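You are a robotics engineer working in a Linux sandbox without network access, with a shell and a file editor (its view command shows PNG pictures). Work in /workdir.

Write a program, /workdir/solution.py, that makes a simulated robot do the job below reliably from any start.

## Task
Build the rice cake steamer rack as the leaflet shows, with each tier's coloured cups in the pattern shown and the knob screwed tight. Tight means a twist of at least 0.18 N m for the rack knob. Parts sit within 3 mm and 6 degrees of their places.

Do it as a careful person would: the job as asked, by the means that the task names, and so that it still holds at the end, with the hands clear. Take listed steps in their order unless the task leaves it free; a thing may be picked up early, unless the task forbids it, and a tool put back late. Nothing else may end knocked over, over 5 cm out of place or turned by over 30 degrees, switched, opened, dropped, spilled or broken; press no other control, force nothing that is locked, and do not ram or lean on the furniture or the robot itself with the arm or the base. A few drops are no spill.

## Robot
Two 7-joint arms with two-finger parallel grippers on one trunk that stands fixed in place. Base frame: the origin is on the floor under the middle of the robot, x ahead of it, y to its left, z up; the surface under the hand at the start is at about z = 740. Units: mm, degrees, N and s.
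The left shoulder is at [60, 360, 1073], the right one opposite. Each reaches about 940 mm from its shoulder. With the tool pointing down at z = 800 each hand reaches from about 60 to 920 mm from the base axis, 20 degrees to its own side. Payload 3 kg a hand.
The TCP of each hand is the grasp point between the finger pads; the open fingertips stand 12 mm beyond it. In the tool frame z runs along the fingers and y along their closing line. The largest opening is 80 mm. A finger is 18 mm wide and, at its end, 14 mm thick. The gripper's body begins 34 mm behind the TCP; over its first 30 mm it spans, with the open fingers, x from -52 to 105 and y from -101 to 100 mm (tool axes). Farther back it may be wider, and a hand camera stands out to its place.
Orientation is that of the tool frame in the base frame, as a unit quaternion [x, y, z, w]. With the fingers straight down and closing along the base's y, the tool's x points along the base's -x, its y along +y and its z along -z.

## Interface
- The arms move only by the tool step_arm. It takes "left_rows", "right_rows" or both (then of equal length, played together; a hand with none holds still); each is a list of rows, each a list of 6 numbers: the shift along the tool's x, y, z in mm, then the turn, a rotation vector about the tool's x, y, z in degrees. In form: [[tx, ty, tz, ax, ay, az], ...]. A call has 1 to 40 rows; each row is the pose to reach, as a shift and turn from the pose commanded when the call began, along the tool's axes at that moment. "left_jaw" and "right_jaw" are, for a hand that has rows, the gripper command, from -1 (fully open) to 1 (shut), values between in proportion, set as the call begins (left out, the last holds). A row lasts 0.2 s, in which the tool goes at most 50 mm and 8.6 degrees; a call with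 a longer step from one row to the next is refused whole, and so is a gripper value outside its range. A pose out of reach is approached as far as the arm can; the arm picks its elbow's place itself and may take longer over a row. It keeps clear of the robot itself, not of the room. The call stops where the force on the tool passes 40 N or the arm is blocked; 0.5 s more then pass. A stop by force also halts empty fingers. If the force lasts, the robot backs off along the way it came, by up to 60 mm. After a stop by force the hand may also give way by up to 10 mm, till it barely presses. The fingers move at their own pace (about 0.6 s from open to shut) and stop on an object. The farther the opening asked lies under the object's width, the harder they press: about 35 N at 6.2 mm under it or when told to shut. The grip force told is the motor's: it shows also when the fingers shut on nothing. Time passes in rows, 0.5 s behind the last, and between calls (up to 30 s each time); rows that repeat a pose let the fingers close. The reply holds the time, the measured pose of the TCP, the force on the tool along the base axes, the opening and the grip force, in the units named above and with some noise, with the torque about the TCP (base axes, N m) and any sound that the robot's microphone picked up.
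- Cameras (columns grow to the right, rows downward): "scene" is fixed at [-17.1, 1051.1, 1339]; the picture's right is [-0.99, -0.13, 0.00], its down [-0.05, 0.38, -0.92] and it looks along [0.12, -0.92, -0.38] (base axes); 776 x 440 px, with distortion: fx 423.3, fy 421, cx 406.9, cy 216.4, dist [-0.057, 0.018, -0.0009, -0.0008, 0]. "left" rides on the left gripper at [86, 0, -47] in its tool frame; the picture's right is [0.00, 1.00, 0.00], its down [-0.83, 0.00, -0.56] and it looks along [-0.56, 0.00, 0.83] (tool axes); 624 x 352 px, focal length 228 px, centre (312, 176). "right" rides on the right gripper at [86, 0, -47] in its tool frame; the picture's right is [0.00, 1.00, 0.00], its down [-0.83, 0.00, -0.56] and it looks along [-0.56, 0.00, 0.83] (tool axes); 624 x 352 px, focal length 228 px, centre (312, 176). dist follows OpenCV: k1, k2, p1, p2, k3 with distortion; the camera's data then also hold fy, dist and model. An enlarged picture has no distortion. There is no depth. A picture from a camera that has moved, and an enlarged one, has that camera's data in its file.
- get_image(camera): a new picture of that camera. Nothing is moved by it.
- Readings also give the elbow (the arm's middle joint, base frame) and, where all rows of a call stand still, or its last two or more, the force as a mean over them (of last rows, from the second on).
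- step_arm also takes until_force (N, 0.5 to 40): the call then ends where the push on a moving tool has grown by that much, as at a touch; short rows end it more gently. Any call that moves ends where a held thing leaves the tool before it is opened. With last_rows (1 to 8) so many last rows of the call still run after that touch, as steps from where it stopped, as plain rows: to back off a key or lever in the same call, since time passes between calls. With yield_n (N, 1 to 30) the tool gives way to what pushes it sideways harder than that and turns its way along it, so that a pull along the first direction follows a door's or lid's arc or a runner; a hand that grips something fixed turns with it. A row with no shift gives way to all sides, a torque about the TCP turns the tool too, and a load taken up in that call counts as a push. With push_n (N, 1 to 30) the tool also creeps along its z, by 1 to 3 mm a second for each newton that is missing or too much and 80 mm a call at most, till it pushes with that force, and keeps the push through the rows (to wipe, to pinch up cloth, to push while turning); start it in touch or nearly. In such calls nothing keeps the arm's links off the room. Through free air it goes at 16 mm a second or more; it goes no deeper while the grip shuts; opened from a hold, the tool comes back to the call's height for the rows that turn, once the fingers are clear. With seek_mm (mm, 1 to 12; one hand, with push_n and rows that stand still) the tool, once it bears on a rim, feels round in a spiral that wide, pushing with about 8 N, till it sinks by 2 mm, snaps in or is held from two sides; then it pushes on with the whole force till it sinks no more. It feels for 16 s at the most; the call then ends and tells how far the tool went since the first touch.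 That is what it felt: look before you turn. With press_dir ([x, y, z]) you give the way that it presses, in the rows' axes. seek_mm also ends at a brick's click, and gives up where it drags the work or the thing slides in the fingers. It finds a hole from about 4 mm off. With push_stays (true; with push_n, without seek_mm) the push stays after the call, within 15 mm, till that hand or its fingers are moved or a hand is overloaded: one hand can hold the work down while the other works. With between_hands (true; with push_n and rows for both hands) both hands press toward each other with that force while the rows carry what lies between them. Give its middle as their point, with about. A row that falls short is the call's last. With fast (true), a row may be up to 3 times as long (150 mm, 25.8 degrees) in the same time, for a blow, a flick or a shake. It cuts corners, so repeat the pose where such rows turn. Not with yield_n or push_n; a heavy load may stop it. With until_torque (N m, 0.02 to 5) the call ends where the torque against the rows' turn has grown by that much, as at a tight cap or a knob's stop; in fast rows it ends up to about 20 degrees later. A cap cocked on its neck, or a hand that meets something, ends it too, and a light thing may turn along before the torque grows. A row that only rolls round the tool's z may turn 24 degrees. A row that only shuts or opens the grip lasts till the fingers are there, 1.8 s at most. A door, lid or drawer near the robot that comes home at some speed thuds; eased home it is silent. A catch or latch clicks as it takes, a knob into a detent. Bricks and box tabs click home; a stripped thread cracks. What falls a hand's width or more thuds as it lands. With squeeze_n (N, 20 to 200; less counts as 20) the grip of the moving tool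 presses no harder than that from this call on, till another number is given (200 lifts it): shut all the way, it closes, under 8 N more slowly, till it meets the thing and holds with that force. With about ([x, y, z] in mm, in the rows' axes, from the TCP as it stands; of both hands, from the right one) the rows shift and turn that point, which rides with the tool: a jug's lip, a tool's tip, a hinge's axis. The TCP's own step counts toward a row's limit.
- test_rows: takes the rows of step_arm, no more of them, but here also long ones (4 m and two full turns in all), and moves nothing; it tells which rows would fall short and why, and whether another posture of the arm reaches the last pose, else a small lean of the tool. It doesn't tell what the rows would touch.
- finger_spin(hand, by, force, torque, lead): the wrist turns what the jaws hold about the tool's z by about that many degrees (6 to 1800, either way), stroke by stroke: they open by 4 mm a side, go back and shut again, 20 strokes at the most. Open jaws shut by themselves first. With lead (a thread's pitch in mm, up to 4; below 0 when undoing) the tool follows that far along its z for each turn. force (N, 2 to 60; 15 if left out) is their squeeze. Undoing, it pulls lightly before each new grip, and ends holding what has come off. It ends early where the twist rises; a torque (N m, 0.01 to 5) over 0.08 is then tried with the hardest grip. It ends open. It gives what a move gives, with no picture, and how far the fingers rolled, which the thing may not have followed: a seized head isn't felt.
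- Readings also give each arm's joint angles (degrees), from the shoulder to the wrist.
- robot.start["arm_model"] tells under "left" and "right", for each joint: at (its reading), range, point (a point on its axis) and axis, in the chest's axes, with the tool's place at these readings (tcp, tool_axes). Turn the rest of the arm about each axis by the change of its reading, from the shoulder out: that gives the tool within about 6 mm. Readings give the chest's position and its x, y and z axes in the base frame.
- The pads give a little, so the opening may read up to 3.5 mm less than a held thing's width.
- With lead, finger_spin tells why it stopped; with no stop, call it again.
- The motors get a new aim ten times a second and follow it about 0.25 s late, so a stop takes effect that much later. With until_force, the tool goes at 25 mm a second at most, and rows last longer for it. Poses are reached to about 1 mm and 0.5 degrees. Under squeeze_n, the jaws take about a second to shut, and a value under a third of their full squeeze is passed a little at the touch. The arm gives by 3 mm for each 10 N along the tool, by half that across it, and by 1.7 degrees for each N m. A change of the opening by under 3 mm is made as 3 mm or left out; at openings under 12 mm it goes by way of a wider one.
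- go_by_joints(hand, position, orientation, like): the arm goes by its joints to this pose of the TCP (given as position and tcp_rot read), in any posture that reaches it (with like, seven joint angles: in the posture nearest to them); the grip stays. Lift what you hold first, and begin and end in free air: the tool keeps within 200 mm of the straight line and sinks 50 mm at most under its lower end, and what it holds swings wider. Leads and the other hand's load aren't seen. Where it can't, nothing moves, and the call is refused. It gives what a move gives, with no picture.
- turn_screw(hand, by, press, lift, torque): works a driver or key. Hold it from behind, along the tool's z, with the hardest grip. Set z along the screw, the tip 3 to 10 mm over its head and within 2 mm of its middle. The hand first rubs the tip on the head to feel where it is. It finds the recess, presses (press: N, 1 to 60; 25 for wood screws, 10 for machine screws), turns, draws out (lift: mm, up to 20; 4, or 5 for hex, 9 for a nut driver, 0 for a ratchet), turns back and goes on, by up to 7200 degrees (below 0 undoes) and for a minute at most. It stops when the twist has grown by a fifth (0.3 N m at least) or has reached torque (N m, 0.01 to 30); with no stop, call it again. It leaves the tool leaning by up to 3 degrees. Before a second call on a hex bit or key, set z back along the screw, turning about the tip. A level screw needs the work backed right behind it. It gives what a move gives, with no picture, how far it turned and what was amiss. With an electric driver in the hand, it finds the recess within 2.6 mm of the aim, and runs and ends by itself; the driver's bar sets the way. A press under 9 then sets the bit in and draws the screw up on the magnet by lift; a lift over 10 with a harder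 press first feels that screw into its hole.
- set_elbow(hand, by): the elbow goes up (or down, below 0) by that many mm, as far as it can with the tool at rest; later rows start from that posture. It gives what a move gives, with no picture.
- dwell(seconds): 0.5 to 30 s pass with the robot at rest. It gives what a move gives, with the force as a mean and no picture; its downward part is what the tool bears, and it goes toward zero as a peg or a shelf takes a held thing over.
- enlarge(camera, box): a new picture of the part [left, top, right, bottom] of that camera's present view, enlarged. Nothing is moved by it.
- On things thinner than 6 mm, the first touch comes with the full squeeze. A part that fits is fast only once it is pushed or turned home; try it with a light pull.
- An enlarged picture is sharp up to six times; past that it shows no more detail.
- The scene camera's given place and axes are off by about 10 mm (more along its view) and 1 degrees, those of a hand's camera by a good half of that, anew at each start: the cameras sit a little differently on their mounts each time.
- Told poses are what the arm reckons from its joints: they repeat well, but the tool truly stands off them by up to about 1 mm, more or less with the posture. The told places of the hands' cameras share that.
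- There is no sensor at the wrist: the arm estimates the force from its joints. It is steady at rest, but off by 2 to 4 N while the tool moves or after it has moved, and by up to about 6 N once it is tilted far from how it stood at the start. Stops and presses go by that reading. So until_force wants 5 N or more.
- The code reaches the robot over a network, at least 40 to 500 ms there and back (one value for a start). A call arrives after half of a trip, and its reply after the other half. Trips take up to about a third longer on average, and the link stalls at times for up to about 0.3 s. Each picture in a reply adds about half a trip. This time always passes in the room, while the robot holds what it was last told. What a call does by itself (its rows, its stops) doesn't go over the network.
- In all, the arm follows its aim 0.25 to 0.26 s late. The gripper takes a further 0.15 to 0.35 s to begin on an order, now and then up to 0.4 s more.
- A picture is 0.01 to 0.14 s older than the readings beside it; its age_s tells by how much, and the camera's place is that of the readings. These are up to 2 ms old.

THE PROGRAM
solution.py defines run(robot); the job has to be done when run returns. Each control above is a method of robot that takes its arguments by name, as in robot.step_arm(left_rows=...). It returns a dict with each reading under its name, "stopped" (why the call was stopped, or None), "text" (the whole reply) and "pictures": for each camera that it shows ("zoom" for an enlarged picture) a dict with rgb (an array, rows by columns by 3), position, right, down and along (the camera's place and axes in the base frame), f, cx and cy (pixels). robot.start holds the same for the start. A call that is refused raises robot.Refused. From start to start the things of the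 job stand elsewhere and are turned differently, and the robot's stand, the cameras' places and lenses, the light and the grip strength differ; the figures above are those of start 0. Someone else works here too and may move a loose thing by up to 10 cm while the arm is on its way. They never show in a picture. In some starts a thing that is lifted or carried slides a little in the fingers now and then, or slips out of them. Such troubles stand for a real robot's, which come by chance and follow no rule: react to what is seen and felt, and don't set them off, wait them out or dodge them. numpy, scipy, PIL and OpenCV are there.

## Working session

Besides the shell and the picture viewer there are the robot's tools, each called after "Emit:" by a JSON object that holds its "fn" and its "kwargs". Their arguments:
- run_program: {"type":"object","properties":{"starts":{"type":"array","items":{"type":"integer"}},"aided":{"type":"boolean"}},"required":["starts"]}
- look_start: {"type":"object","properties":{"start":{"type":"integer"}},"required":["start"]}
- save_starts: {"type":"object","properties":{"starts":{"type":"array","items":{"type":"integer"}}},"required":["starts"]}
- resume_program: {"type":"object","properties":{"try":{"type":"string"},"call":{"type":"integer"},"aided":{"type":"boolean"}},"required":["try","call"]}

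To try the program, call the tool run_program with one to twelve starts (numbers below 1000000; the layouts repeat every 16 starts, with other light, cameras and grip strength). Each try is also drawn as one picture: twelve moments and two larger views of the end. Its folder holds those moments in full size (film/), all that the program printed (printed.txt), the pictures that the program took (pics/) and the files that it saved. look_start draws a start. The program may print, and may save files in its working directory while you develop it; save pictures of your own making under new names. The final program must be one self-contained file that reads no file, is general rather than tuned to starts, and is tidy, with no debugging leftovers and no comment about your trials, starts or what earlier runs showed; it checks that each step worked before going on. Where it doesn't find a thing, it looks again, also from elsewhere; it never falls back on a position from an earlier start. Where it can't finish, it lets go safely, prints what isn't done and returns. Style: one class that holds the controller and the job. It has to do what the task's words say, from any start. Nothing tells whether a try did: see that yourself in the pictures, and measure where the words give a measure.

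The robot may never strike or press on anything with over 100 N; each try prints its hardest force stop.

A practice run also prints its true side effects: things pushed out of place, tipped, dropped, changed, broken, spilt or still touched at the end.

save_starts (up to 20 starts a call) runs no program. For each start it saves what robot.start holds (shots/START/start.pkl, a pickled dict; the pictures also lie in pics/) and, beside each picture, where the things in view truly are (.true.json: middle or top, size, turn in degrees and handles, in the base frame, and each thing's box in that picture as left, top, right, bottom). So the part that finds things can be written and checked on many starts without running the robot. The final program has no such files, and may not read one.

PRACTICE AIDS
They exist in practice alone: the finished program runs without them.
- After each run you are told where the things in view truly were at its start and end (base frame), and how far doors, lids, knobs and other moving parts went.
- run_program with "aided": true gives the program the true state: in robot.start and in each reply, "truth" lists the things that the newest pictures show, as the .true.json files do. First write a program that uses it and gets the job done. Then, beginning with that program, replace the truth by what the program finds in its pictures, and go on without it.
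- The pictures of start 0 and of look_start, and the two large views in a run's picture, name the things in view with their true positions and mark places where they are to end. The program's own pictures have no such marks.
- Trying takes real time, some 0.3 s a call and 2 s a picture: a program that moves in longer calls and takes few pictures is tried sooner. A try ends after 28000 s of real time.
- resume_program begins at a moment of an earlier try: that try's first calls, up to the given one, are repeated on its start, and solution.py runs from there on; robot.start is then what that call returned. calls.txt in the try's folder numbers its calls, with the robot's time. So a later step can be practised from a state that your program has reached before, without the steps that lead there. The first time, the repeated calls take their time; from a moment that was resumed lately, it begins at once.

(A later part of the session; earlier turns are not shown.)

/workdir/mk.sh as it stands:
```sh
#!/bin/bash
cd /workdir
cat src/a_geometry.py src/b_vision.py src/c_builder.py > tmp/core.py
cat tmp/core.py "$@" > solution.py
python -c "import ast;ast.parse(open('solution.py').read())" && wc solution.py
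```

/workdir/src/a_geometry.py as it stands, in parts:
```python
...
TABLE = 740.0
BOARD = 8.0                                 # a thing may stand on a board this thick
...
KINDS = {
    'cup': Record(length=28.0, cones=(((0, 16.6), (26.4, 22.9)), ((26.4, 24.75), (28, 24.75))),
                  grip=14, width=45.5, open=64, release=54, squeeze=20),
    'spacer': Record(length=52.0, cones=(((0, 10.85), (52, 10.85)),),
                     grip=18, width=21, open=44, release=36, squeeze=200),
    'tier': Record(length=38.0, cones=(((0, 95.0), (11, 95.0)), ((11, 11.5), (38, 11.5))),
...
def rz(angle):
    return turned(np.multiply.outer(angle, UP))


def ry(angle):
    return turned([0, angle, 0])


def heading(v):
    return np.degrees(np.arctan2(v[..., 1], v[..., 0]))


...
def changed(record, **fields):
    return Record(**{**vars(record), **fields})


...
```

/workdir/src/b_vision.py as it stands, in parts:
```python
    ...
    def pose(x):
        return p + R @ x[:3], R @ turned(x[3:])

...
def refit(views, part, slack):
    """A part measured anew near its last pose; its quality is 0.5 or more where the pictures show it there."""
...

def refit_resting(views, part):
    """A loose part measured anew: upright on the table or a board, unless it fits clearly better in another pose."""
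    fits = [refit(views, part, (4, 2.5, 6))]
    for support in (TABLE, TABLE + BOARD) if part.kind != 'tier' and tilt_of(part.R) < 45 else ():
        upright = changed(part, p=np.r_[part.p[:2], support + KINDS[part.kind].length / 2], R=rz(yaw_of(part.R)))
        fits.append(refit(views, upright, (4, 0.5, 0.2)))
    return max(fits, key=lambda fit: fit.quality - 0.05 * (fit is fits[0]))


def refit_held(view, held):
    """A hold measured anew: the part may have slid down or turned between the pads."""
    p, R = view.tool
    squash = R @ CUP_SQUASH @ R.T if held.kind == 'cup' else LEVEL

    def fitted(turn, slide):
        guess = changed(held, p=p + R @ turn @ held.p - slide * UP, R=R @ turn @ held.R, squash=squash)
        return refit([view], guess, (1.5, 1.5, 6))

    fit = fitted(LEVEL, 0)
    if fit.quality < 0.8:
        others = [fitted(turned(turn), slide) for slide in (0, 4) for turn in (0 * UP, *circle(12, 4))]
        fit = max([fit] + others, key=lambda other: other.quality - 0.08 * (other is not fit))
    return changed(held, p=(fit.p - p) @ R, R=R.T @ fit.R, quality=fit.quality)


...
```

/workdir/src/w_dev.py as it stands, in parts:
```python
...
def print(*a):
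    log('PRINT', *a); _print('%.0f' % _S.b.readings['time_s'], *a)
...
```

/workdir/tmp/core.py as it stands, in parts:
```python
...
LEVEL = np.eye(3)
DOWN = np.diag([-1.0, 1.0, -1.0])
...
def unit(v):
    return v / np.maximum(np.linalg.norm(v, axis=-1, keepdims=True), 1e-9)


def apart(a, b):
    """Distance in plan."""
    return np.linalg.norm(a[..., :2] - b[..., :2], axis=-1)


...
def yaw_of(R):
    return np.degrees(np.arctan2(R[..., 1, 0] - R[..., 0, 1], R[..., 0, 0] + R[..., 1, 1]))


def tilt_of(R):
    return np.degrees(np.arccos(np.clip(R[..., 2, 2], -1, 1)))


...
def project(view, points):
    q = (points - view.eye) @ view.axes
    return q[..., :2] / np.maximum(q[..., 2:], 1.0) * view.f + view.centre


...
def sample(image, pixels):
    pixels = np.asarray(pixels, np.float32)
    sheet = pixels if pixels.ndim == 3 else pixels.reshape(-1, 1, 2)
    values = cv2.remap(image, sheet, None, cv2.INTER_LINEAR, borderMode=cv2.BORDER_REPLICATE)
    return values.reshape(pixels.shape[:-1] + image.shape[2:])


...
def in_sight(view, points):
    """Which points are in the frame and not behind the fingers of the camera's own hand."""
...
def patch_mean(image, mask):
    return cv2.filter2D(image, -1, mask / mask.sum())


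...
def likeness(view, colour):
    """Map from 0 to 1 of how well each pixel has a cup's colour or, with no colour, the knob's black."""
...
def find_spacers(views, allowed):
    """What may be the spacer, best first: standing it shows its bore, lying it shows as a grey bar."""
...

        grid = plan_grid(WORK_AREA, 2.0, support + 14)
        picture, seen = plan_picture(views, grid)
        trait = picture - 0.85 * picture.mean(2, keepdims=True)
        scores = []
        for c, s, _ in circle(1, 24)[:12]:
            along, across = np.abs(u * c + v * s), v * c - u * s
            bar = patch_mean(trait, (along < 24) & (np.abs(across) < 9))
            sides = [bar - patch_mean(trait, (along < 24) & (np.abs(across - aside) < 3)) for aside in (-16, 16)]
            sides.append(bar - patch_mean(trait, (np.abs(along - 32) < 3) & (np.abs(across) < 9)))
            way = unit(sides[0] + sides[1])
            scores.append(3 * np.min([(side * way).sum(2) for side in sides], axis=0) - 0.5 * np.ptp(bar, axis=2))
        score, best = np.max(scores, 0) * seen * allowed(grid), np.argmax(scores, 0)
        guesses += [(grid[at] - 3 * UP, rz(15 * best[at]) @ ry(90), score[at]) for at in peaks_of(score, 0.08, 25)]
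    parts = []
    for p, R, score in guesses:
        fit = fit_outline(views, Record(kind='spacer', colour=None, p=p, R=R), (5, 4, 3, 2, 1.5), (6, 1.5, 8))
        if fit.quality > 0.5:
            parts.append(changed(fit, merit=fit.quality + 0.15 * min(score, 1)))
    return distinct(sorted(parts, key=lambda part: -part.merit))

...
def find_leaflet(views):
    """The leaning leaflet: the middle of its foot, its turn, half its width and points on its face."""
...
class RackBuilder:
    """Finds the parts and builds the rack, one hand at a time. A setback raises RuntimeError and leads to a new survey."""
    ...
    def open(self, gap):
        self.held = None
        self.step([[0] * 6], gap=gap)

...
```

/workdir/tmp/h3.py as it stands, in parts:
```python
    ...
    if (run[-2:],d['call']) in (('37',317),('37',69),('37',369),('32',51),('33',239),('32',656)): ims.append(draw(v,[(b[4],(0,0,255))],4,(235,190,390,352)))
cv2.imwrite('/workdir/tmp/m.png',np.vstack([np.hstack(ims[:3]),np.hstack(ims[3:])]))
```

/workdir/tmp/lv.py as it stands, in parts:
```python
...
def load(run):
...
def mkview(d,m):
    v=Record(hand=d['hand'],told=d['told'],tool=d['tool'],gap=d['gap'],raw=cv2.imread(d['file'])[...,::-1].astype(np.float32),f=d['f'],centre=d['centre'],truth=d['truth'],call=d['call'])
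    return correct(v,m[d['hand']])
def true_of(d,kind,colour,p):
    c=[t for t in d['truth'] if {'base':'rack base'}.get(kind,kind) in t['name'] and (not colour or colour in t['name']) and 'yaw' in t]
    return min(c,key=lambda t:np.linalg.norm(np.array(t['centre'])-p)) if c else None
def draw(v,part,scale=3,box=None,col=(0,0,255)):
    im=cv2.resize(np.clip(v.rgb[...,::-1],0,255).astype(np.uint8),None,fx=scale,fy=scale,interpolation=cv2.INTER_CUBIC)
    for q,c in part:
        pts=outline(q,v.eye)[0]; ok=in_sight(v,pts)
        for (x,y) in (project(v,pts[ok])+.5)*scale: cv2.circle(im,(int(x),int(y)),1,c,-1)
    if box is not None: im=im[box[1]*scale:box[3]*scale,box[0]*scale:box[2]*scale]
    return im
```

```bash
cd /workdir; cat tmp/lv.py; grep -E 'spacer|SURVEY|PRINT' runs/016_start38/dev.txt | cut -c1-175 | head -48
```

```text
import pickle,glob,numpy as np,cv2,sys
sys.path.insert(0,'/workdir/tmp')
from core import *
np.set_printoptions(precision=1,suppress=True,linewidth=200)
def load(run):
    V,m=pickle.load(open(f'/workdir/runs/{run}/views.pkl','rb'))
    F=[x for x in sorted(glob.glob(f'/workdir/runs/{run}/pics/*.png'),key=lambda x:int(x.split('/')[-1].split('_')[0])) if '/000_' not in x]
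    assert len(F)==len(V),(len(F),len(V))
    for d,f in zip(V,F): d['file']=f
    for h in m:
        if not isinstance(m[h],Record):
            m[h]=Record(mount=m[h],cast=np.ones(3,np.float32))
            m[h].cast=colour_cast([Record(view=mkview(d,m),p=np.r_[true_of(d,'base',None,np.zeros(3))['centre'][:2],755]) for d in V[8:16] if d['hand']==h])
    return V,m
def mkview(d,m):
    v=Record(hand=d['hand'],told=d['told'],tool=d['tool'],gap=d['gap'],raw=cv2.imread(d['file'])[...,::-1].astype(np.float32),f=d['f'],centre=d['centre'],truth=d['truth'],call=d['call'])
    return correct(v,m[d['hand']])
def true_of(d,kind,colour,p):
    c=[t for t in d['truth'] if {'base':'rack base'}.get(kind,kind) in t['name'] and (not colour or colour in t['name']) and 'yaw' in t]
    return min(c,key=lambda t:np.linalg.norm(np.array(t['centre'])-p)) if c else None
def draw(v,part,scale=3,box=None,col=(0,0,255)):
    im=cv2.resize(np.clip(v.rgb[...,::-1],0,255).astype(np.uint8),None,fx=scale,fy=scale,interpolation=cv2.INTER_CUBIC)
    for q,c in part:
        pts=outline(q,v.eye)[0]; ok=in_sight(v,pts)
        for (x,y) in (project(v,pts[ok])+.5)*scale: cv2.circle(im,(int(x),int(y)),1,c,-1)
    if box is not None: im=im[box[1]*scale:box[3]*scale,box[0]*scale:box[2]*scale]
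    return im
  54.5 #35 SURVEY 1 rack [557.6  61.5 755. ] -91.86 leaflet (array([741. ,  60.9, 740. ]), 229) mounts {'right': (array([ 2.1, -4.1,  1.2, -0.1, -0.3, -0.6]), [1.0199999809265
  54.5 #35       spacer [371.2 -62.7 750.3] tilt87.6 q0.85 m0.94 err[1.2 0.3 0.3] T.tilt90 T.yaw-2
 262.0 #172 PLAN 1 ('left', ' spacer [371.2 -62.7 750.3] tilt92.4 q0.85', 'pitch -45', 44, np.float64(19.9))
 264.8 #174     fit 1 (4, 2.5, 6)  spacer [371.7 -61.9 750.2] tilt90.2 q0.81 err[1.7 1.1 0.2] T.tilt90 T.yaw-2
 267.2 #176     fit 2 (4, 2.5, 6)  spacer [370.8 -62.2 749.3] tilt91.1 q0.71 err[ 0.8  0.8 -0.7] T.tilt90 T.yaw-2
 277.8 #184   shut spacer [368.9, -80.7, 755.2] 21.10 39.00
 279.8 #185 PRINT Setback: the spacer slipped out of the fingers
 310.1 #208 SURVEY 2 rack [557.7  61.5 755. ] -91.70 leaflet (array([740.7,  60.9, 740. ]), 229) mounts {'right': (array([ 2.1, -4.1,  1.2, -0.1, -0.3, -0.6]), [1.019999980926
 310.1 #208       spacer [ 958.9 -498.8  751.2] tilt93.3 q0.61 m0.70 err[ 588.9 -435.8    1.2] T.tilt90 T.yaw-2
 310.1 #208 PRINT Setback: there is no way to take the spacer
 347.8 #229 SURVEY 3 rack [557.7  61.4 755. ] -91.89 leaflet (array([742.1,  48. , 740. ]), 223) mounts {'right': (array([ 2.1, -4.1,  1.2, -0.1, -0.3, -0.6]), [1.019999980926
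 347.8 #229       spacer [ 915.8 -439.3  766.6] tilt4.6 q0.57 m0.61 err[ 619.8 -329.3   16.6] T.tilt90 T.yaw-10
 347.8 #229 PLAN 1 ('right', ' spacer [ 915.8 -439.3  766.6] tilt4.6 q0.57', 'pitch -25', 44, np.float64(7.4))
 365.5 #232     fit 1 (4, 2.5, 6)  spacer [ 916.  -440.9  765.8] tilt4.1 q0.43 err[ 620.  -330.9   15.8] T.tilt90 T.yaw-10
 365.5 #232     fit 1 (4, 0.5, 0.2)  spacer [ 917.4 -440.4  766. ] tilt0.0 q0.43 err[ 621.4 -330.4   16. ] T.tilt90 T.yaw-10
 365.5 #232     fit 1 (4, 0.5, 0.2)  spacer [ 916.3 -441.   774. ] tilt0.0 q0.47 err[ 620.3 -331.    24. ] T.tilt90 T.yaw-10
 367.6 #234     fit 2 (4, 2.5, 6)  spacer [ 917.4 -441.2  773.3] tilt3.5 q0.38 err[ 621.4 -331.2   23.3] T.tilt90 T.yaw-10
 367.6 #234     fit 2 (4, 0.5, 0.2)  spacer [ 915.  -440.9  765.9] tilt0.0 q0.34 err[ 619.  -330.9   15.9] T.tilt90 T.yaw-10
 367.6 #234     fit 2 (4, 0.5, 0.2)  spacer [ 916.3 -441.2  774. ] tilt0.0 q0.34 err[ 620.3 -331.2   24. ] T.tilt90 T.yaw-10
 367.6 #234 PRINT Setback: no spacer is in sight
 394.9 #256 SURVEY 4 rack [557.9  61.3 755. ] -91.74 leaflet (array([741.9,  65.8, 740. ]), 225) mounts {'right': (array([ 2.1, -4.1,  1.2, -0.1, -0.3, -0.6]), [1.019999980926
 394.9 #256       spacer [ 961.2 -504.1  751.2] tilt89.8 q0.57 m0.69 err[ 665.2 -394.1    1.2] T.tilt90 T.yaw-10
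 394.9 #256 PRINT Setback: there is no way to take the spacer
 431.9 #277 SURVEY 5 rack [558.   61.2 755. ] -91.76 leaflet (array([740.,  64., 740.]), 224) mounts {'right': (array([ 2.1, -4.1,  1.2, -0.1, -0.3, -0.6]), [1.019999980926513
 431.9 #277       spacer [ 950.1 -502.7  751.1] tilt93.1 q0.57 m0.67 err[ 654.1 -392.7    1.1] T.tilt90 T.yaw-10
 431.9 #277 PRINT Setback: there is no way to take the spacer
 471.4 #298 SURVEY 6 rack [557.7  61.4 755. ] -91.92 leaflet (array([741.5,  54.9, 740. ]), 234) mounts {'right': (array([ 2.1, -4.1,  1.2, -0.1, -0.3, -0.6]), [1.019999980926
 471.4 #298       spacer [ 295.4 -109.9  759.4] tilt89.2 q0.57 m0.64 err[-0.6  0.1  9.4] T.tilt90 T.yaw-10
 471.4 #298 PLAN 1 ('left', ' spacer [ 295.4 -109.9  759.4] tilt90.8 q0.57', 'pitch -45', 44, np.float64(9.4))
 482.6 #300     fit 1 (4, 2.5, 6)  spacer [ 296.9 -110.5  759.2] tilt90.6 q0.34 err[ 0.9 -0.5  9.2] T.tilt90 T.yaw-10
 482.6 #300 PRINT Setback: no spacer is in sight
 511.7 #321 SURVEY 7 rack [558.   61.2 755. ] -91.87 leaflet (array([742.8,  53.5, 740. ]), 236) mounts {'right': (array([ 2.1, -4.1,  1.2, -0.1, -0.3, -0.6]), [1.019999980926
 511.7 #321       spacer [ 955.7 -496.9  758.8] tilt91.2 q0.66 m0.74 err[ 659.7 -386.9    8.8] T.tilt90 T.yaw-10
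 511.7 #321 PRINT Setback: there is no way to take the spacer
 550.9 #344 SURVEY 8 rack [557.6  61.4 755. ] -91.86 leaflet (array([742.4,  63.1, 740. ]), 228) mounts {'right': (array([ 2.1, -4.1,  1.2, -0.1, -0.3, -0.6]), [1.019999980926
 550.9 #344       spacer [ 936.8 -441.1  774. ] tilt1.3 q0.57 m0.61 err[ 640.8 -331.1   24. ] T.tilt90 T.yaw-10
 550.9 #344 PLAN 1 ('right', ' spacer [ 936.8 -441.1  774. ] tilt1.3 q0.57', 'pitch -35', 44, np.float64(11.2))
 571.8 #349     fit 1 (4, 2.5, 6)  spacer [ 938.3 -440.8  775.1] tilt4.9 q0.32 err[ 642.3 -330.8   25.1] T.tilt90 T.yaw-10
 571.8 #349     fit 1 (4, 0.5, 0.2)  spacer [ 939. -441.  766.] tilt0.0 q0.36 err[ 643. -331.   16.] T.tilt90 T.yaw-10
 571.8 #349 PRINT Setback: no spacer is in sight
 575.5 #350 PRINT Not done: spacer, tier, upper cups, knob, tightening the knob.
```

```bash
cd /workdir; cat > tmp/sp1.py <<'E'
import sys; sys.path.insert(0,'tmp')
from lv import *
V,m=load('016_start38')
tiles=[]
for lo,hi in ((0,18),(185,204),(208,225),(235,252)):
    row=[]
    for d in V:
        if lo<d['call']<=hi and d['f']<300:
            t=true_of(d,'spacer',None,np.zeros(3))
            if t is None: continue
            v=mkview(d,m); P=np.array(t['centre']); x,y=project(v,P).astype(int)
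            im=cv2.copyMakeBorder(np.clip(v.rgb[...,::-1],0,255).astype(np.uint8),60,60,60,60,cv2.BORDER_CONSTANT)[max(y+15,0):y+105,max(x+15,0):x+105]
            if im.shape[:2]!=(90,90): continue
            im=cv2.resize(im,(225,225),interpolation=cv2.INTER_CUBIC); cv2.putText(im,'%d %s %s %s'%(d['call'],d['hand'][0],P[:2].astype(int),in_sight(v,P[None])[0]),(3,12),0,.42,(0,0,255),1); row.append(im)
    row=row[:5]; row+= [np.zeros((225,225,3),np.uint8)]*(5-len(row)); tiles.append(np.hstack(row))
cv2.imwrite('tmp/m.png',np.vstack(tiles))
E
python tmp/sp1.py
```

```text
(no output)
```

View /workdir/tmp/m.png

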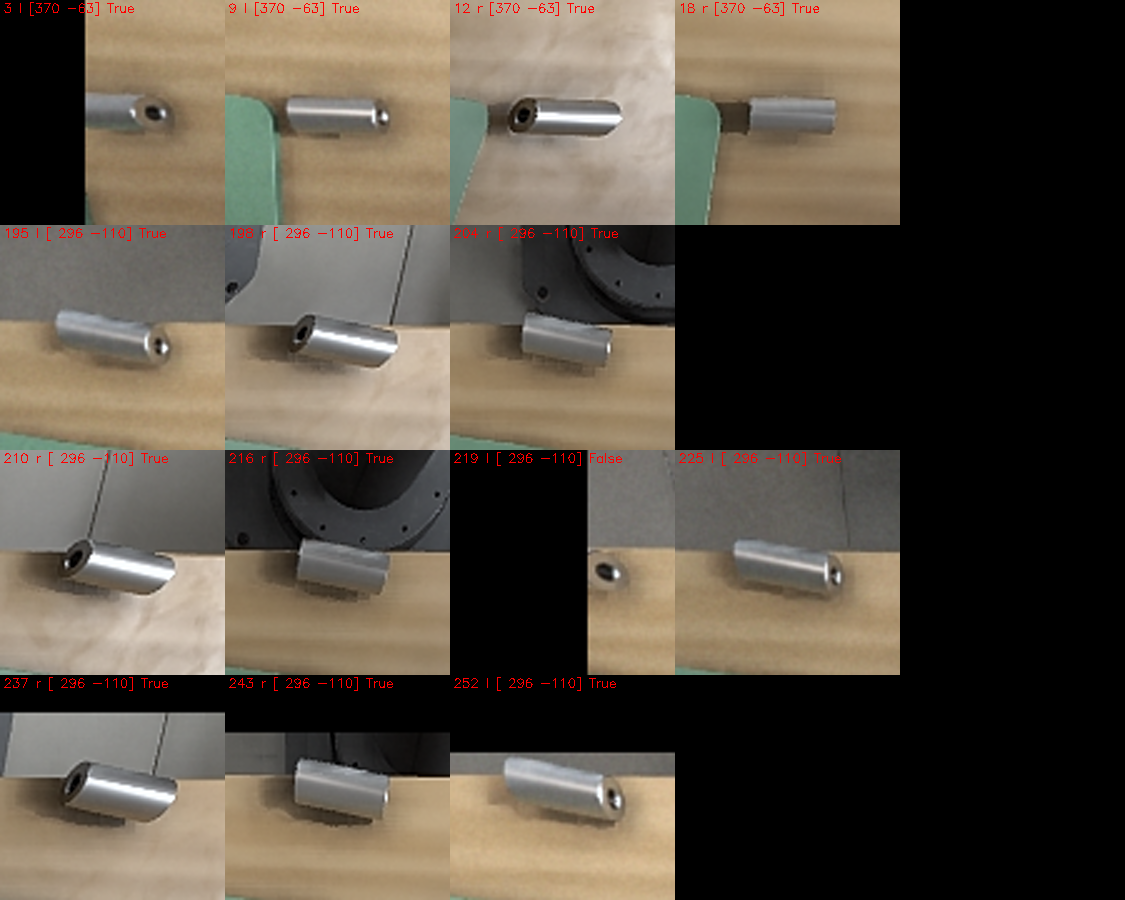

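```bash
cd /workdir; cat > tmp/sp2.py <<'E'
import sys,time,os; sys.path.insert(0,'tmp')
from lv import *
import core
def surveys(run):
    V,m=load(run); out=[]; cur=[]
    for d in V:
        p,R=d['tool']
        if d['f']<300 and abs(tilt_of(R@DOWN)-19)<1.5 and abs(yaw_of(R@DOWN))<3 and p[2]>1020: cur.append(d)
        else: cur=[]
        if len(cur)==8: out.append(cur); cur=[]
    return out,m
def cases(runs):
    for run in runs:
        S,m=surveys(run)
        for k,ds in enumerate(S):
            T={(t['name'],tuple(np.round(np.array(t['centre'])/20))):t for d in ds for t in d['truth'] if 'centre' in t and 'yaw' in t}
            sp=[t for t in T.values() if 'spacer' in t['name']]; base=[t for t in T.values() if 'rack base' in t['name']][0]
            if not sp or apart(np.array(sp[-1]['centre']),np.array(base['centre']))<20: continue
            views=[mkview(d,m) for d in ds]
            b=RackBuilder.__new__(RackBuilder); b.rack=Record(p=np.array(base['centre'])); b.leaflet=find_leaflet(views)
            b.loose=[Record(kind=kd,p=np.array(t['centre'])) for t in T.values() for kd in ('cup','tier','knob') if kd in t['name']]
            yield run,k,views,b,sp[-1]
if __name__=='__main__':
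    runs=['016_start%s'%s for s in sys.argv[1:]]
    for run,k,views,b,t in cases(runs):
        t0=time.time(); parts=find_spacers(views,b.vacant); P=np.array(t['centre'])
        good=[i for i,q in enumerate(parts) if np.linalg.norm(q.p-P)<12]
        bad=[q for q in parts if np.linalg.norm(q.p-P)>=30][:2]
        print(run[-2:],k,P,t['tilt'],'rank',good[:1],*['m%.2f q%.2f dz%.0f'%(parts[i].merit,parts[i].quality,parts[i].p[2]-P[2]) for i in good[:1]],'| n',len(parts),*['%s %.2f'%(q.p[:2].round(),q.merit) for q in bad],'%.0fs'%(time.time()-t0),flush=True)
E
python - <<'E'
import re
s=open('/workdir/src/b_vision.py').read()
old=s[s.index("            sides = [bar - patch_mean"):s.index("        score, best = np.max(scores")]
new='''            sides = np.array([bar - patch_mean(trait, mask) for way in (-1, 1) for mask in
                              ((along < 24) & (np.abs(across - 16 * way) < 3),
                               (np.abs(u * c + v * s - 32 * way) < 3) & (np.abs(across) < 9))])
            contrasts = np.sort((sides * unit(sides.sum(0))).sum(3), axis=0)
            scores.append(np.maximum(contrasts[0], 0) + 2 * contrasts[1] - 0.5 * np.ptp(bar, axis=2))
'''
open('/workdir/tmp/b_old.py','w').write(s)
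open('/workdir/tmp/b_new.py','w').write(s.replace(old,new))
E
./mk.sh >/dev/null; (python tmp/sp2.py 38 > tmp/o1.txt 2>&1 & python tmp/sp2.py 34 35 39 40 41 42 43 45 46 47 > tmp/o2.txt 2>&1; wait); cat tmp/o1.txt tmp/o2.txt
```

```text
38 0 [370. -63. 750.] 90 rank [0] m0.94 q0.85 dz0 | n 3 [ 955. -479.] 0.62 [ 935. -445.] 0.55 5s
38 1 [ 296. -110.  750.] 90 rank [1] m0.61 q0.56 dz1 | n 3 [ 959. -499.] 0.70 [873. 333.] 0.58 5s
38 2 [ 296. -110.  750.] 90 rank [] | n 4 [ 916. -439.] 0.61 [869. 308.] 0.61 5s
38 3 [ 296. -110.  750.] 90 rank [1] m0.65 q0.59 dz-0 | n 7 [ 961. -504.] 0.69 [931. 330.] 0.63 5s
38 4 [ 296. -110.  750.] 90 rank [] | n 3 [ 950. -503.] 0.67 [883. 299.] 0.56 5s
38 5 [ 296. -110.  750.] 90 rank [0] m0.64 q0.57 dz9 | n 2 [ 911. -436.] 0.58 5s
38 6 [ 296. -110.  750.] 90 rank [2] m0.65 q0.61 dz1 | n 5 [ 956. -497.] 0.74 [ 915. -448.] 0.68 5s
38 7 [ 296. -110.  750.] 90 rank [1] m0.63 q0.58 dz0 | n 4 [ 913. -437.] 0.65 [ 937. -441.] 0.61 5s
34 0 [ 435. -458.  774.] 0 rank [0] m1.07 q0.92 dz-1 | n 1 5s
35 0 [ 384. -185.  766.] 0 rank [0] m1.03 q0.89 dz-0 | n 2 [929. 643.] 0.55 5s
39 0 [ 272. -292.  766.] 0 rank [0] m0.99 q0.84 dz-0 | n 2 [ 228. -326.] 0.77 5s
40 0 [396. 143. 766.] 0 rank [0] m1.11 q0.96 dz0 | n 2 [ 957. -434.] 0.55 5s
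41 0 [ 709. -242.  766.] 0 rank [0] m1.04 q0.89 dz-1 | n 2 [ 940. -621.] 0.66 5s
42 0 [381. -45. 766.] 0 rank [0] m1.10 q0.95 dz-0 | n 2 [ 929. -208.] 0.55 5s
43 0 [ 299. -147.  774.] 0 rank [0] m1.05 q0.90 dz-0 | n 1 5s
43 1 [ 299. -147.  774.] 0 rank [0] m1.05 q0.90 dz-0 | n 1 5s
45 0 [ 297. -303.  750.] 90 rank [0] m0.83 q0.73 dz-1 | n 2 [ 956. -624.] 0.58 5s
45 1 [ 297. -303.  750.] 90 rank [0] m0.95 q0.86 dz-1 | n 2 [ 915. -457.] 0.62 5s
45 2 [ 297. -303.  750.] 90 rank [0] m0.87 q0.78 dz-1 | n 2 [ 912. -439.] 0.64 5s
45 3 [ 437. -173.  758.] 90 rank [0] m0.85 q0.78 dz-0 | n 4 [ 960. -247.] 0.69 [ 924. -221.] 0.66 5s
46 0 [ 676. -196.  766.] 0 rank [0] m1.02 q0.87 dz-0 | n 2 [887. 605.] 0.57 5s
47 0 [324.  59. 766.] 0 rank [0] m1.06 q0.91 dz-0 | n 4 [ 230. -220.] 0.78 [ 227. -324.] 0.73 5s
47 1 [324.  59. 766.] 0 rank [0] m1.09 q0.94 dz0 | n 8 [884. 302.] 0.73 [ 872. -219.] 0.69 5s
```

```bash
cd /workdir; cp tmp/b_new.py src/b_vision.py; python - <<'E'
s=open('/workdir/src/b_vision.py').read()
old=s[s.index("def refit_resting"):s.index("def refit_held")]
new='''def refit_resting(views, part):
    """A loose part measured anew: squarely on the table or a board, unless it fits clearly better in another pose."""
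    fits, shape = [refit(views, part, (4, 2.5, 6))], KINDS[part.kind]
    for support in (TABLE, TABLE + BOARD) if part.kind != 'tier' else ():
        if tilt_of(part.R) < 45:
            upright = changed(part, p=np.r_[part.p[:2], support + shape.length / 2], R=rz(yaw_of(part.R)))
            fits.append(refit(views, upright, (4, 0.5, 0.2)))
        elif part.kind == 'spacer':
            lying = changed(part, p=np.r_[part.p[:2], support + shape.width / 2], R=rz(heading(part.R[:, 2])) @ ry(90))
            fits.append(refit(views, lying, (4, 0.5, 3)))
    return max(fits, key=lambda fit: fit.quality - 0.05 * (fit is fits[0]))


'''
open('/workdir/src/b_vision.py','w').write(s.replace(old,new))
E
./mk.sh >/dev/null; (python tmp/sp2.py 38 > tmp/o1.txt 2>&1 & python tmp/sp2.py 39 45 47 > tmp/o2.txt 2>&1; wait); cat tmp/o1.txt tmp/o2.txt
cat > tmp/sp3.py <<'E'
import sys; sys.path.insert(0,'tmp')
from lv import *
ims=[]
for run,calls in (('016_start38',(174,176,300)),('016_start45',(220,222,283,285))):
    V,m=load(run)
    for d in V:
        if d['call'] in calls:
            t=true_of(d,'spacer',None,np.zeros(3)); v=mkview(d,m); P=np.array(t['centre'],float)
            g=Record(kind='spacer',colour=None,p=P+[1,1,4],R=rz(t['yaw']+90)@ry(90))
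            f=refit_resting([v],g); print(run,d['call'],f.p-P,round(f.quality,2),round(tilt_of(f.R),1))
            x,y=project(v,P).astype(int); h=45 if d['f']<300 else 90
            im=draw(v,[(f,(0,0,255))],3 if h==45 else 2,(max(x-h,0),max(y-h,0),x+h,y+h)); ims.append(cv2.resize(im,(280,280)))
ims+=[ims[0]*0]; cv2.imwrite('tmp/m.png',np.vstack([np.hstack(ims[:4]),np.hstack(ims[4:8])]))
E
python tmp/sp3.py
```

```text
38 0 [370. -63. 750.] 90 rank [0] m0.93 q0.85 dz0 | n 4 [ 578. -435.] 0.61 [ 865. -424.] 0.59 6s
38 1 [ 296. -110.  750.] 90 rank [1] m0.63 q0.57 dz1 | n 3 [ 950. -504.] 0.77 [ 890. -414.] 0.62 6s
38 2 [ 296. -110.  750.] 90 rank [] | n 2 [ 916. -439.] 0.61 [ 960. -560.] 0.58 7s
38 3 [ 296. -110.  750.] 90 rank [1] m0.67 q0.59 dz-0 | n 5 [ 955. -497.] 0.69 [931. 330.] 0.63 7s
38 4 [ 296. -110.  750.] 90 rank [1] m0.64 q0.58 dz0 | n 3 [ 953. -501.] 0.69 [ 887. -413.] 0.61 7s
38 5 [ 296. -110.  750.] 90 rank [0] m0.72 q0.65 dz1 | n 3 [ 911. -436.] 0.58 [348. 368.] 0.56 7s
38 6 [ 296. -110.  750.] 90 rank [3] m0.60 q0.54 dz1 | n 5 [ 961. -505.] 0.74 [ 915. -448.] 0.68 7s
38 7 [ 296. -110.  750.] 90 rank [0] m0.69 q0.63 dz1 | n 3 [ 913. -437.] 0.65 [ 937. -441.] 0.61 6s
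39 0 [ 272. -292.  766.] 0 rank [0] m0.99 q0.84 dz-0 | n 1 6s
45 0 [ 297. -303.  750.] 90 rank [0] m0.83 q0.73 dz-1 | n 2 [ 956. -624.] 0.58 7s
45 1 [ 297. -303.  750.] 90 rank [0] m0.96 q0.85 dz-1 | n 3 [ 915. -457.] 0.62 [353. 443.] 0.57 7s
45 2 [ 297. -303.  750.] 90 rank [0] m0.87 q0.78 dz-1 | n 2 [ 912. -439.] 0.64 7s
45 3 [ 437. -173.  758.] 90 rank [0] m0.85 q0.78 dz-0 | n 5 [ 960. -247.] 0.69 [ 924. -221.] 0.66 7s
47 0 [324.  59. 766.] 0 rank [0] m1.06 q0.91 dz-0 | n 3 [ 227. -324.] 0.74 [ 924. -409.] 0.63 7s
47 1 [324.  59. 766.] 0 rank [0] m1.09 q0.94 dz0 | n 7 [884. 302.] 0.73 [ 872. -219.] 0.69 6s
016_start38 174 [1.9 1.1 0.5] 0.79 90.4
016_start38 176 [0.7 1.1 0.4] 0.78 89.6
016_start38 300 [0.2 1.2 0.4] 0.69 89.5
016_start45 220 [-0.4  0.3  2.5] 0.56 91.1
016_start45 222 [-0.2  0.2  0.3] 0.56 91.2
016_start45 283 [0.1 0.7 0.5] 0.55 89.9
016_start45 285 [-0.1  0.8  0.4] 0.72 88.7
```

View /workdir/tmp/m.png

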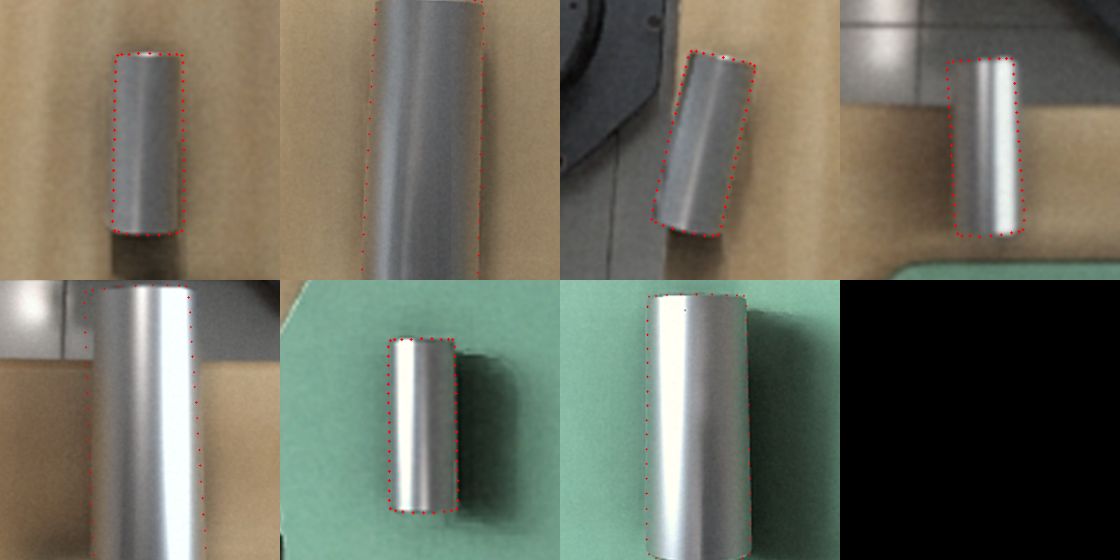

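```bash
cd /workdir; cat > tmp/sp4.py <<'E'
import sys; sys.path.insert(0,'tmp')
from sp2 import *
def tint(views,part):
    pts=part.p+np.outer(np.linspace(-20,20,9),part.R[:,2]); out=[]
    for v in views:
        side=unit(np.cross(part.R[:,2],v.eye-part.p)); P=np.vstack([pts+k*side for k in (-6,0,6)])
        rgb=sample(v.rgb,project(v,P))[in_sight(v,P)]
        out+=list(np.ptp(rgb,axis=1)/(rgb.mean(1)+20))
    return np.median(out)
for run,k,views,b,t in cases(['016_start%s'%s for s in sys.argv[1:]]):
    if k>3: continue
    parts=find_spacers(views,b.vacant); P=np.array(t['centre'])
    print(run[-2:],k,*[('TRUE ' if np.linalg.norm(q.p-P)<12 else '%s '%q.p[:2].round())+'%.2f/%.2f'%(q.merit,tint(views,q)) for q in parts[:5]],flush=True)
E
(python tmp/sp4.py 38 34 35 39 40 > tmp/o1.txt 2>&1 & python tmp/sp4.py 41 42 45 46 47 > tmp/o2.txt 2>&1; wait); cat tmp/o1.txt tmp/o2.txt
```

```text
38 0 TRUE 0.93/0.03 [ 578. -435.] 0.61/0.06 [ 865. -424.] 0.59/0.36 [ 935. -445.] 0.55/0.37
38 1 [ 950. -504.] 0.77/0.10 TRUE 0.63/0.03 [ 890. -414.] 0.62/0.31
38 2 [ 916. -439.] 0.61/0.41 [ 960. -560.] 0.58/0.40
38 3 [ 955. -497.] 0.69/0.07 TRUE 0.67/0.03 [931. 330.] 0.63/0.07 [ 906. -457.] 0.60/0.38 [ 889. -414.] 0.60/0.32
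34 0 TRUE 1.07/0.07 [ 914. -580.] 0.63/0.34 [ 636. -591.] 0.62/0.03
35 0 TRUE 1.03/0.11
39 0 TRUE 0.99/0.20
40 0 TRUE 1.11/0.28 [ 957. -434.] 0.55/0.45
41 0 TRUE 1.04/0.30 [ 926. -621.] 0.67/0.36
42 0 TRUE 1.10/0.35
45 0 TRUE 0.83/0.02 [ 956. -624.] 0.58/0.39
45 1 TRUE 0.96/0.02 [ 915. -457.] 0.62/0.44 [353. 443.] 0.57/0.02
45 2 TRUE 0.87/0.02 [ 912. -439.] 0.64/0.51
45 3 TRUE 0.85/0.04 [ 960. -247.] 0.69/0.05 [ 924. -221.] 0.66/0.06 [ 953. -482.] 0.64/0.14 [ 949. -274.] 0.62/0.05
46 0 TRUE 1.02/0.35
47 0 TRUE 1.06/0.24 [ 227. -324.] 0.74/0.05 [ 924. -409.] 0.63/0.27
47 1 TRUE 1.09/0.23 [884. 302.] 0.73/0.45 [ 872. -219.] 0.69/0.06 [950. 322.] 0.67/0.44 [ 910. -243.] 0.59/0.07
```

```bash
cd /workdir; for s in 40 47; do echo == $s; grep -B7 -m1 'cannot be put' runs/016_start$s/dev.txt | cut -c1-190; done; echo == 43; grep -B9 -m1 'no room' runs/016_start43/dev.txt | cut -c1-190; echo == 45;  grep -B9 -m1 'did not close' runs/016_start45/dev.txt | cut -c1-190; echo == 47; grep -B42 -m1 'knob is not in' runs/016_start47/dev.txt | grep -E 'knob|ROD|track|None' | cut -c1-190
```

```text
== 40
 576.2 #325   shut cup [368.0, 330.8, 772.9] 42.50 16.90
 584.1 #328   track True 14 [617.2  47.3 755. ] -85.43 -85.46 err[0.2 0.3 0. ] T.tilt0 T.yaw34
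 584.1 #328   hold before [-5.5 -0.  12.5] [0.423, 0.0, -0.906]
 584.1 #328   hold [-5.5 -3.  11.9] [0.502, 0.201, -0.841] 42.20 yellow cup [556.9  76.5 910. ] tilt12.7 q0.96 err[1.9 1.5 1. ] T.tilt17 T.yaw9
 586.1 #330   track True 14 [617.4  47.4 755. ] -85.46 -85.46 err[0.4 0.4 0. ] T.tilt0 T.yaw34
 586.1 #330   hold before [-5.5 -3.  11.9] [0.502, 0.201, -0.841]
 586.1 #330   hold [-5.7 -3.2 11.4] [0.537, 0.235, -0.81] 42.20 yellow cup [558.4  74.3 915.2] tilt3.5 q0.95 err[1.4 1.3 1.2] T.tilt5 T.yaw11
 586.1 #330 PRINT Setback: the cup cannot be put in place as it is held
== 47
 589.9 #377   shut cup [314.0, 424.9, 776.0] 44.40 17.90
 597.8 #380   track True 14 [512.8  80.4 755. ] -102.51 -102.34 err[-0.2 -0.6  0. ] T.tilt0 T.yaw-42
 597.8 #380   hold before [-5.8  0.  12.4] [0.423, 0.0, -0.906]
 597.8 #380   hold [-5.7 -0.3 12.3] [0.436, -0.001, -0.9] 44.40 yellow cup [465.3 124.1 908.2] tilt0.7 q0.95 err[0.3 0.1 1.2] T.tilt0 T.yaw21
 604.0 #385   hold before [-5.7 -0.3 12.3] [0.436, -0.001, -0.9]
 604.0 #385   hold [-8.9 -0.5 13.9] [0.706, -0.038, -0.707] 44.40 yellow cup [463.5 122.8 823.5] tilt19.4 q0.68 err[-1.5 -0.2 -2.5] T.tilt1 T.yaw21
 604.0 #385   ring False [-0.   0.1  1.4] foot [-6.  -3.4 -0.7] tilt 19.44 [1.4, -0.4, 0.4] joints [ 12.  13.  18. 143. -71.  27. -57.]
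 604.0 #385 PRINT Setback: the cup cannot be put in place as it is held
== 43
 207.8 #120     fit 1 (4, 3, 5) green cup [459.3  34.3 772.5] tilt1.6 q0.88 err[-1.7  0.3  2.5] T.tilt0 T.yaw-46
 207.8 #120   sits True green 5 off [-0.3  0.9  2.5]
 207.8 #120 PLAN 1 ('left', 'green cup [301.9 531.4 758.2] tilt29.2 q0.76', 'pitch -35', 64, np.float64(8.3))
 212.3 #122     fit 1 (4, 2.5, 6) green cup [302.7 530.1 758.6] tilt27.4 q0.23 err[-2.3  3.1  4.6] T.tilt0 T.yaw18
 212.3 #122     fit 1 (4, 0.5, 0.2) green cup [303.7 526.7 754.1] tilt0.0 q1.00 err[-1.3 -0.3  0.1] T.tilt0 T.yaw18
 212.3 #122     fit 1 (4, 0.5, 0.2) green cup [303.2 529.  762. ] tilt0.0 q0.52 err[-1.8  2.   8. ] T.tilt0 T.yaw18
 215.1 #124     fit 2 (4, 2.5, 6) green cup [303.8 527.1 754.2] tilt0.9 q0.76 err[-1.2  0.1  0.2] T.tilt0 T.yaw18
 215.1 #124     fit 2 (4, 0.5, 0.2) green cup [303.8 526.8 753.9] tilt0.0 q0.78 err[-1.2 -0.2 -0.1] T.tilt0 T.yaw18
 215.1 #124     fit 2 (4, 0.5, 0.2) green cup [303.1 529.  762. ] tilt0.0 q0.30 err[-1.9  2.   8. ] T.tilt0 T.yaw18
 215.1 #124 PRINT Setback: there is no room to grip the cup
== 45
 242.8 #124     fit 1 (4, 3, 5) green cup [533.7  75.3 771.3] tilt1.3 q0.84 err[-2.3  1.3  1.3] T.tilt0 T.yaw130
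 242.8 #124   sits True green 3 off [-1.   0.2  1.3]
 242.8 #124 PLAN 1 ('left', 'green cup [443.8 535.3 755.4] tilt4.1 q0.77', 'pitch 0', 64, np.float64(1.2))
 247.5 #126     fit 1 (4, 2.5, 6) green cup [443.7 534.6 755. ] tilt1.8 q0.98 err[-1.3 -0.4  1. ] T.tilt0 T.yaw-3
 247.5 #126     fit 1 (4, 0.5, 0.2) green cup [444.  534.5 754.1] tilt0.0 q0.93 err[-1.  -0.5  0.1] T.tilt0 T.yaw-3
 247.5 #126     fit 1 (4, 0.5, 0.2) green cup [441.1 534.2 762. ] tilt0.0 q0.50 err[-3.9 -0.8  8. ] T.tilt0 T.yaw-3
 251.0 #128     fit 2 (4, 2.5, 6) green cup [443.8 534.3 754. ] tilt0.4 q0.77 err[-1.2 -0.7 -0. ] T.tilt0 T.yaw-3
 251.0 #128     fit 2 (4, 0.5, 0.2) green cup [443.7 534.3 754. ] tilt0.0 q0.76 err[-1.3 -0.7  0. ] T.tilt0 T.yaw-3
 251.0 #128     fit 2 (4, 0.5, 0.2) green cup [441.  534.2 761.9] tilt0.0 q0.32 err[-4.  -0.8  7.9] T.tilt0 T.yaw-3
 259.5 #131 PRINT Setback: the fingers did not close on the cup
== 47
 682.7 #434 PLAN 1 ('right', ' knob [ 333.6 -145.6  764.1] tilt1.3 q0.79', 'pitch 0', 56, np.float64(0.1))
 685.9 #436     fit 1 (4, 2.5, 6)  knob [ 333.3 -147.   763.8] tilt1.4 q0.69 err[-1.7 -1.   0.8] T.tilt0 T.yaw166
 685.9 #436     fit 1 (4, 0.5, 0.2)  knob [ 334.7 -144.   755. ] tilt0.0 q0.55 err[-0.3  2.  -8. ] T.tilt0 T.yaw166
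 685.9 #436     fit 1 (4, 0.5, 0.2)  knob [ 333.7 -147.   763. ] tilt0.0 q0.69 err[-1.3 -1.   0. ] T.tilt0 T.yaw166
 688.2 #438     fit 2 (4, 2.5, 6)  knob [ 333.7 -147.1  762.9] tilt1.5 q0.55 err[-1.3 -1.1 -0.1] T.tilt0 T.yaw166
 688.2 #438     fit 2 (4, 0.5, 0.2)  knob [ 334.4 -143.8  755.1] tilt0.0 q0.36 err[-0.6  2.2 -7.9] T.tilt0 T.yaw166
 688.2 #438     fit 2 (4, 0.5, 0.2)  knob [ 333.9 -147.3  763. ] tilt0.0 q0.56 err[-1.1 -1.3 -0. ] T.tilt0 T.yaw166
 693.9 #441   shut knob [333.6, -147.6, 773.8] 34.20 42.80
 698.4 #444   track True 14 [511.7  80.  755. ] -102.57 -102.34 err[-1.3 -1.   0. ] T.tilt0 T.yaw-43
 698.4 #444   hold [-0.2  0.7 11.7] [0.013, -0.007, -1.0] 34.00  knob [511.   79.3 895.3] tilt0.7 q0.51 err[-1.  -1.7 -2.7] T.tilt0 T.yaw174
 708.3 #452   ROD knob True [-0.4 -0.2 -1.1] [0.2, 0.9, -2.5]
 712.0 #456   track True 140 [510.9  80.4 755. ] -102.67 -102.34 err[-1.1 -0.6  0. ] T.tilt0 T.yaw-43
 715.1 #458   track True 140 [511.   80.2 755. ] -102.69 -102.34 err[-1.  -0.8  0. ] T.tilt0 T.yaw-43
 715.1 #458     fit 2 (4, 3, 5)  knob [510.9  80.9 859.8] tilt4.8 q0.38 err[-1.1 -0.1 -8.2] T.tilt0 T.yaw174
 715.1 #458   sits False None 0 off [-0.2  0.7 -8.2]
 715.1 #458     fit 2 (4, 3, 5)  knob [511.2  80.  867.2] tilt0.9 q0.45 err[-0.8 -1.  -0.8] T.tilt0 T.yaw174
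 715.1 #458   sits False None 0 off [ 0.2 -0.2 -0.8]
 715.1 #458 PRINT Setback: a knob is not in its place
```

```bash
cd /workdir; grep -A60 -m1 'did not close' runs/016_start45/dev.txt | grep -E 'green cup.* m[01]|reply' | cut -c1-190; sed -n '128,134p' runs/016_start45/calls.txt; cat > tmp/k2.py <<'E'
import sys; sys.path.insert(0,'tmp')
from lv import *
ims=[]
for run,calls in (('016_start47',(438,444,456,458)),('016_start45',(128,640,642)),('016_start34',(384,))):
    V,m=load(run)
    for d in V:
        if d['call'] in calls:
            kind='knob' if d['call']!=128 else 'cup'
            t=true_of(d,kind,None,np.array([444,535,754])); v=mkview(d,m); P=np.array(t['centre'],float)
            g=Record(kind=kind,colour=None if kind=='knob' else 'green',p=P,R=LEVEL)
            f=refit([v],g,(4,3,5)); print(run,d['call'],f.p-P,round(f.quality,2),round(tilt_of(f.R),1),np.exp(np.percentile(v.grey,70)))
            x,y=project(v,P).astype(int); h=int(32*v.f/np.linalg.norm(v.eye-P))
            b=(max(x-h,0),max(y-h,0),x+h,y+h); im=draw(v,[(f,(0,0,255))],4 if h<60 else 2,b); L=likeness(v,g.colour)[b[1]:b[3],b[0]:b[2]]
            ims.append(np.vstack([cv2.resize(im,(200,200)),cv2.resize(np.dstack([L*255]*3).astype(np.uint8),(200,200))]))
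cv2.imwrite('tmp/m.png',np.hstack(ims))
E
python tmp/k2.py
```

```text
 297.2 #153      green cup [379.4 536.  754.7] tilt5.4 q0.84 m1.44 err[-0.6  1.   0.7] T.tilt0 T.yaw-2
128 251.5 s enlarge
129 253.1 s step_arm
130 256.5 s step_arm
131 259.5 s step_arm
132 262.1 s step_arm
133 264.2 s step_arm
134 264.6 s get_image
016_start47 438 [-0.8 -2.7  0.5] 0.45 3.1 122.79975
016_start47 444 [-1.4 -0.3 -1.8] 0.51 0.7 140.96863
016_start47 456 [-0.6 -1.3 -0. ] 0.62 0.9 139.65627
016_start47 458 [-0.8 -1.  -0.9] 0.31 0.9 151.95522
016_start45 128 [-1.6 -0.8  0.2] 0.62 0.3 144.81384
016_start45 640 [-1.8 -0.  -0.3] 0.6 1.0 192.15506
016_start45 642 [-1.1  0.6 -0.8] 0.97 1.6 168.73691
016_start34 384 [-0.5  0.7 -0.4] 0.4 0.3 149.90134
```

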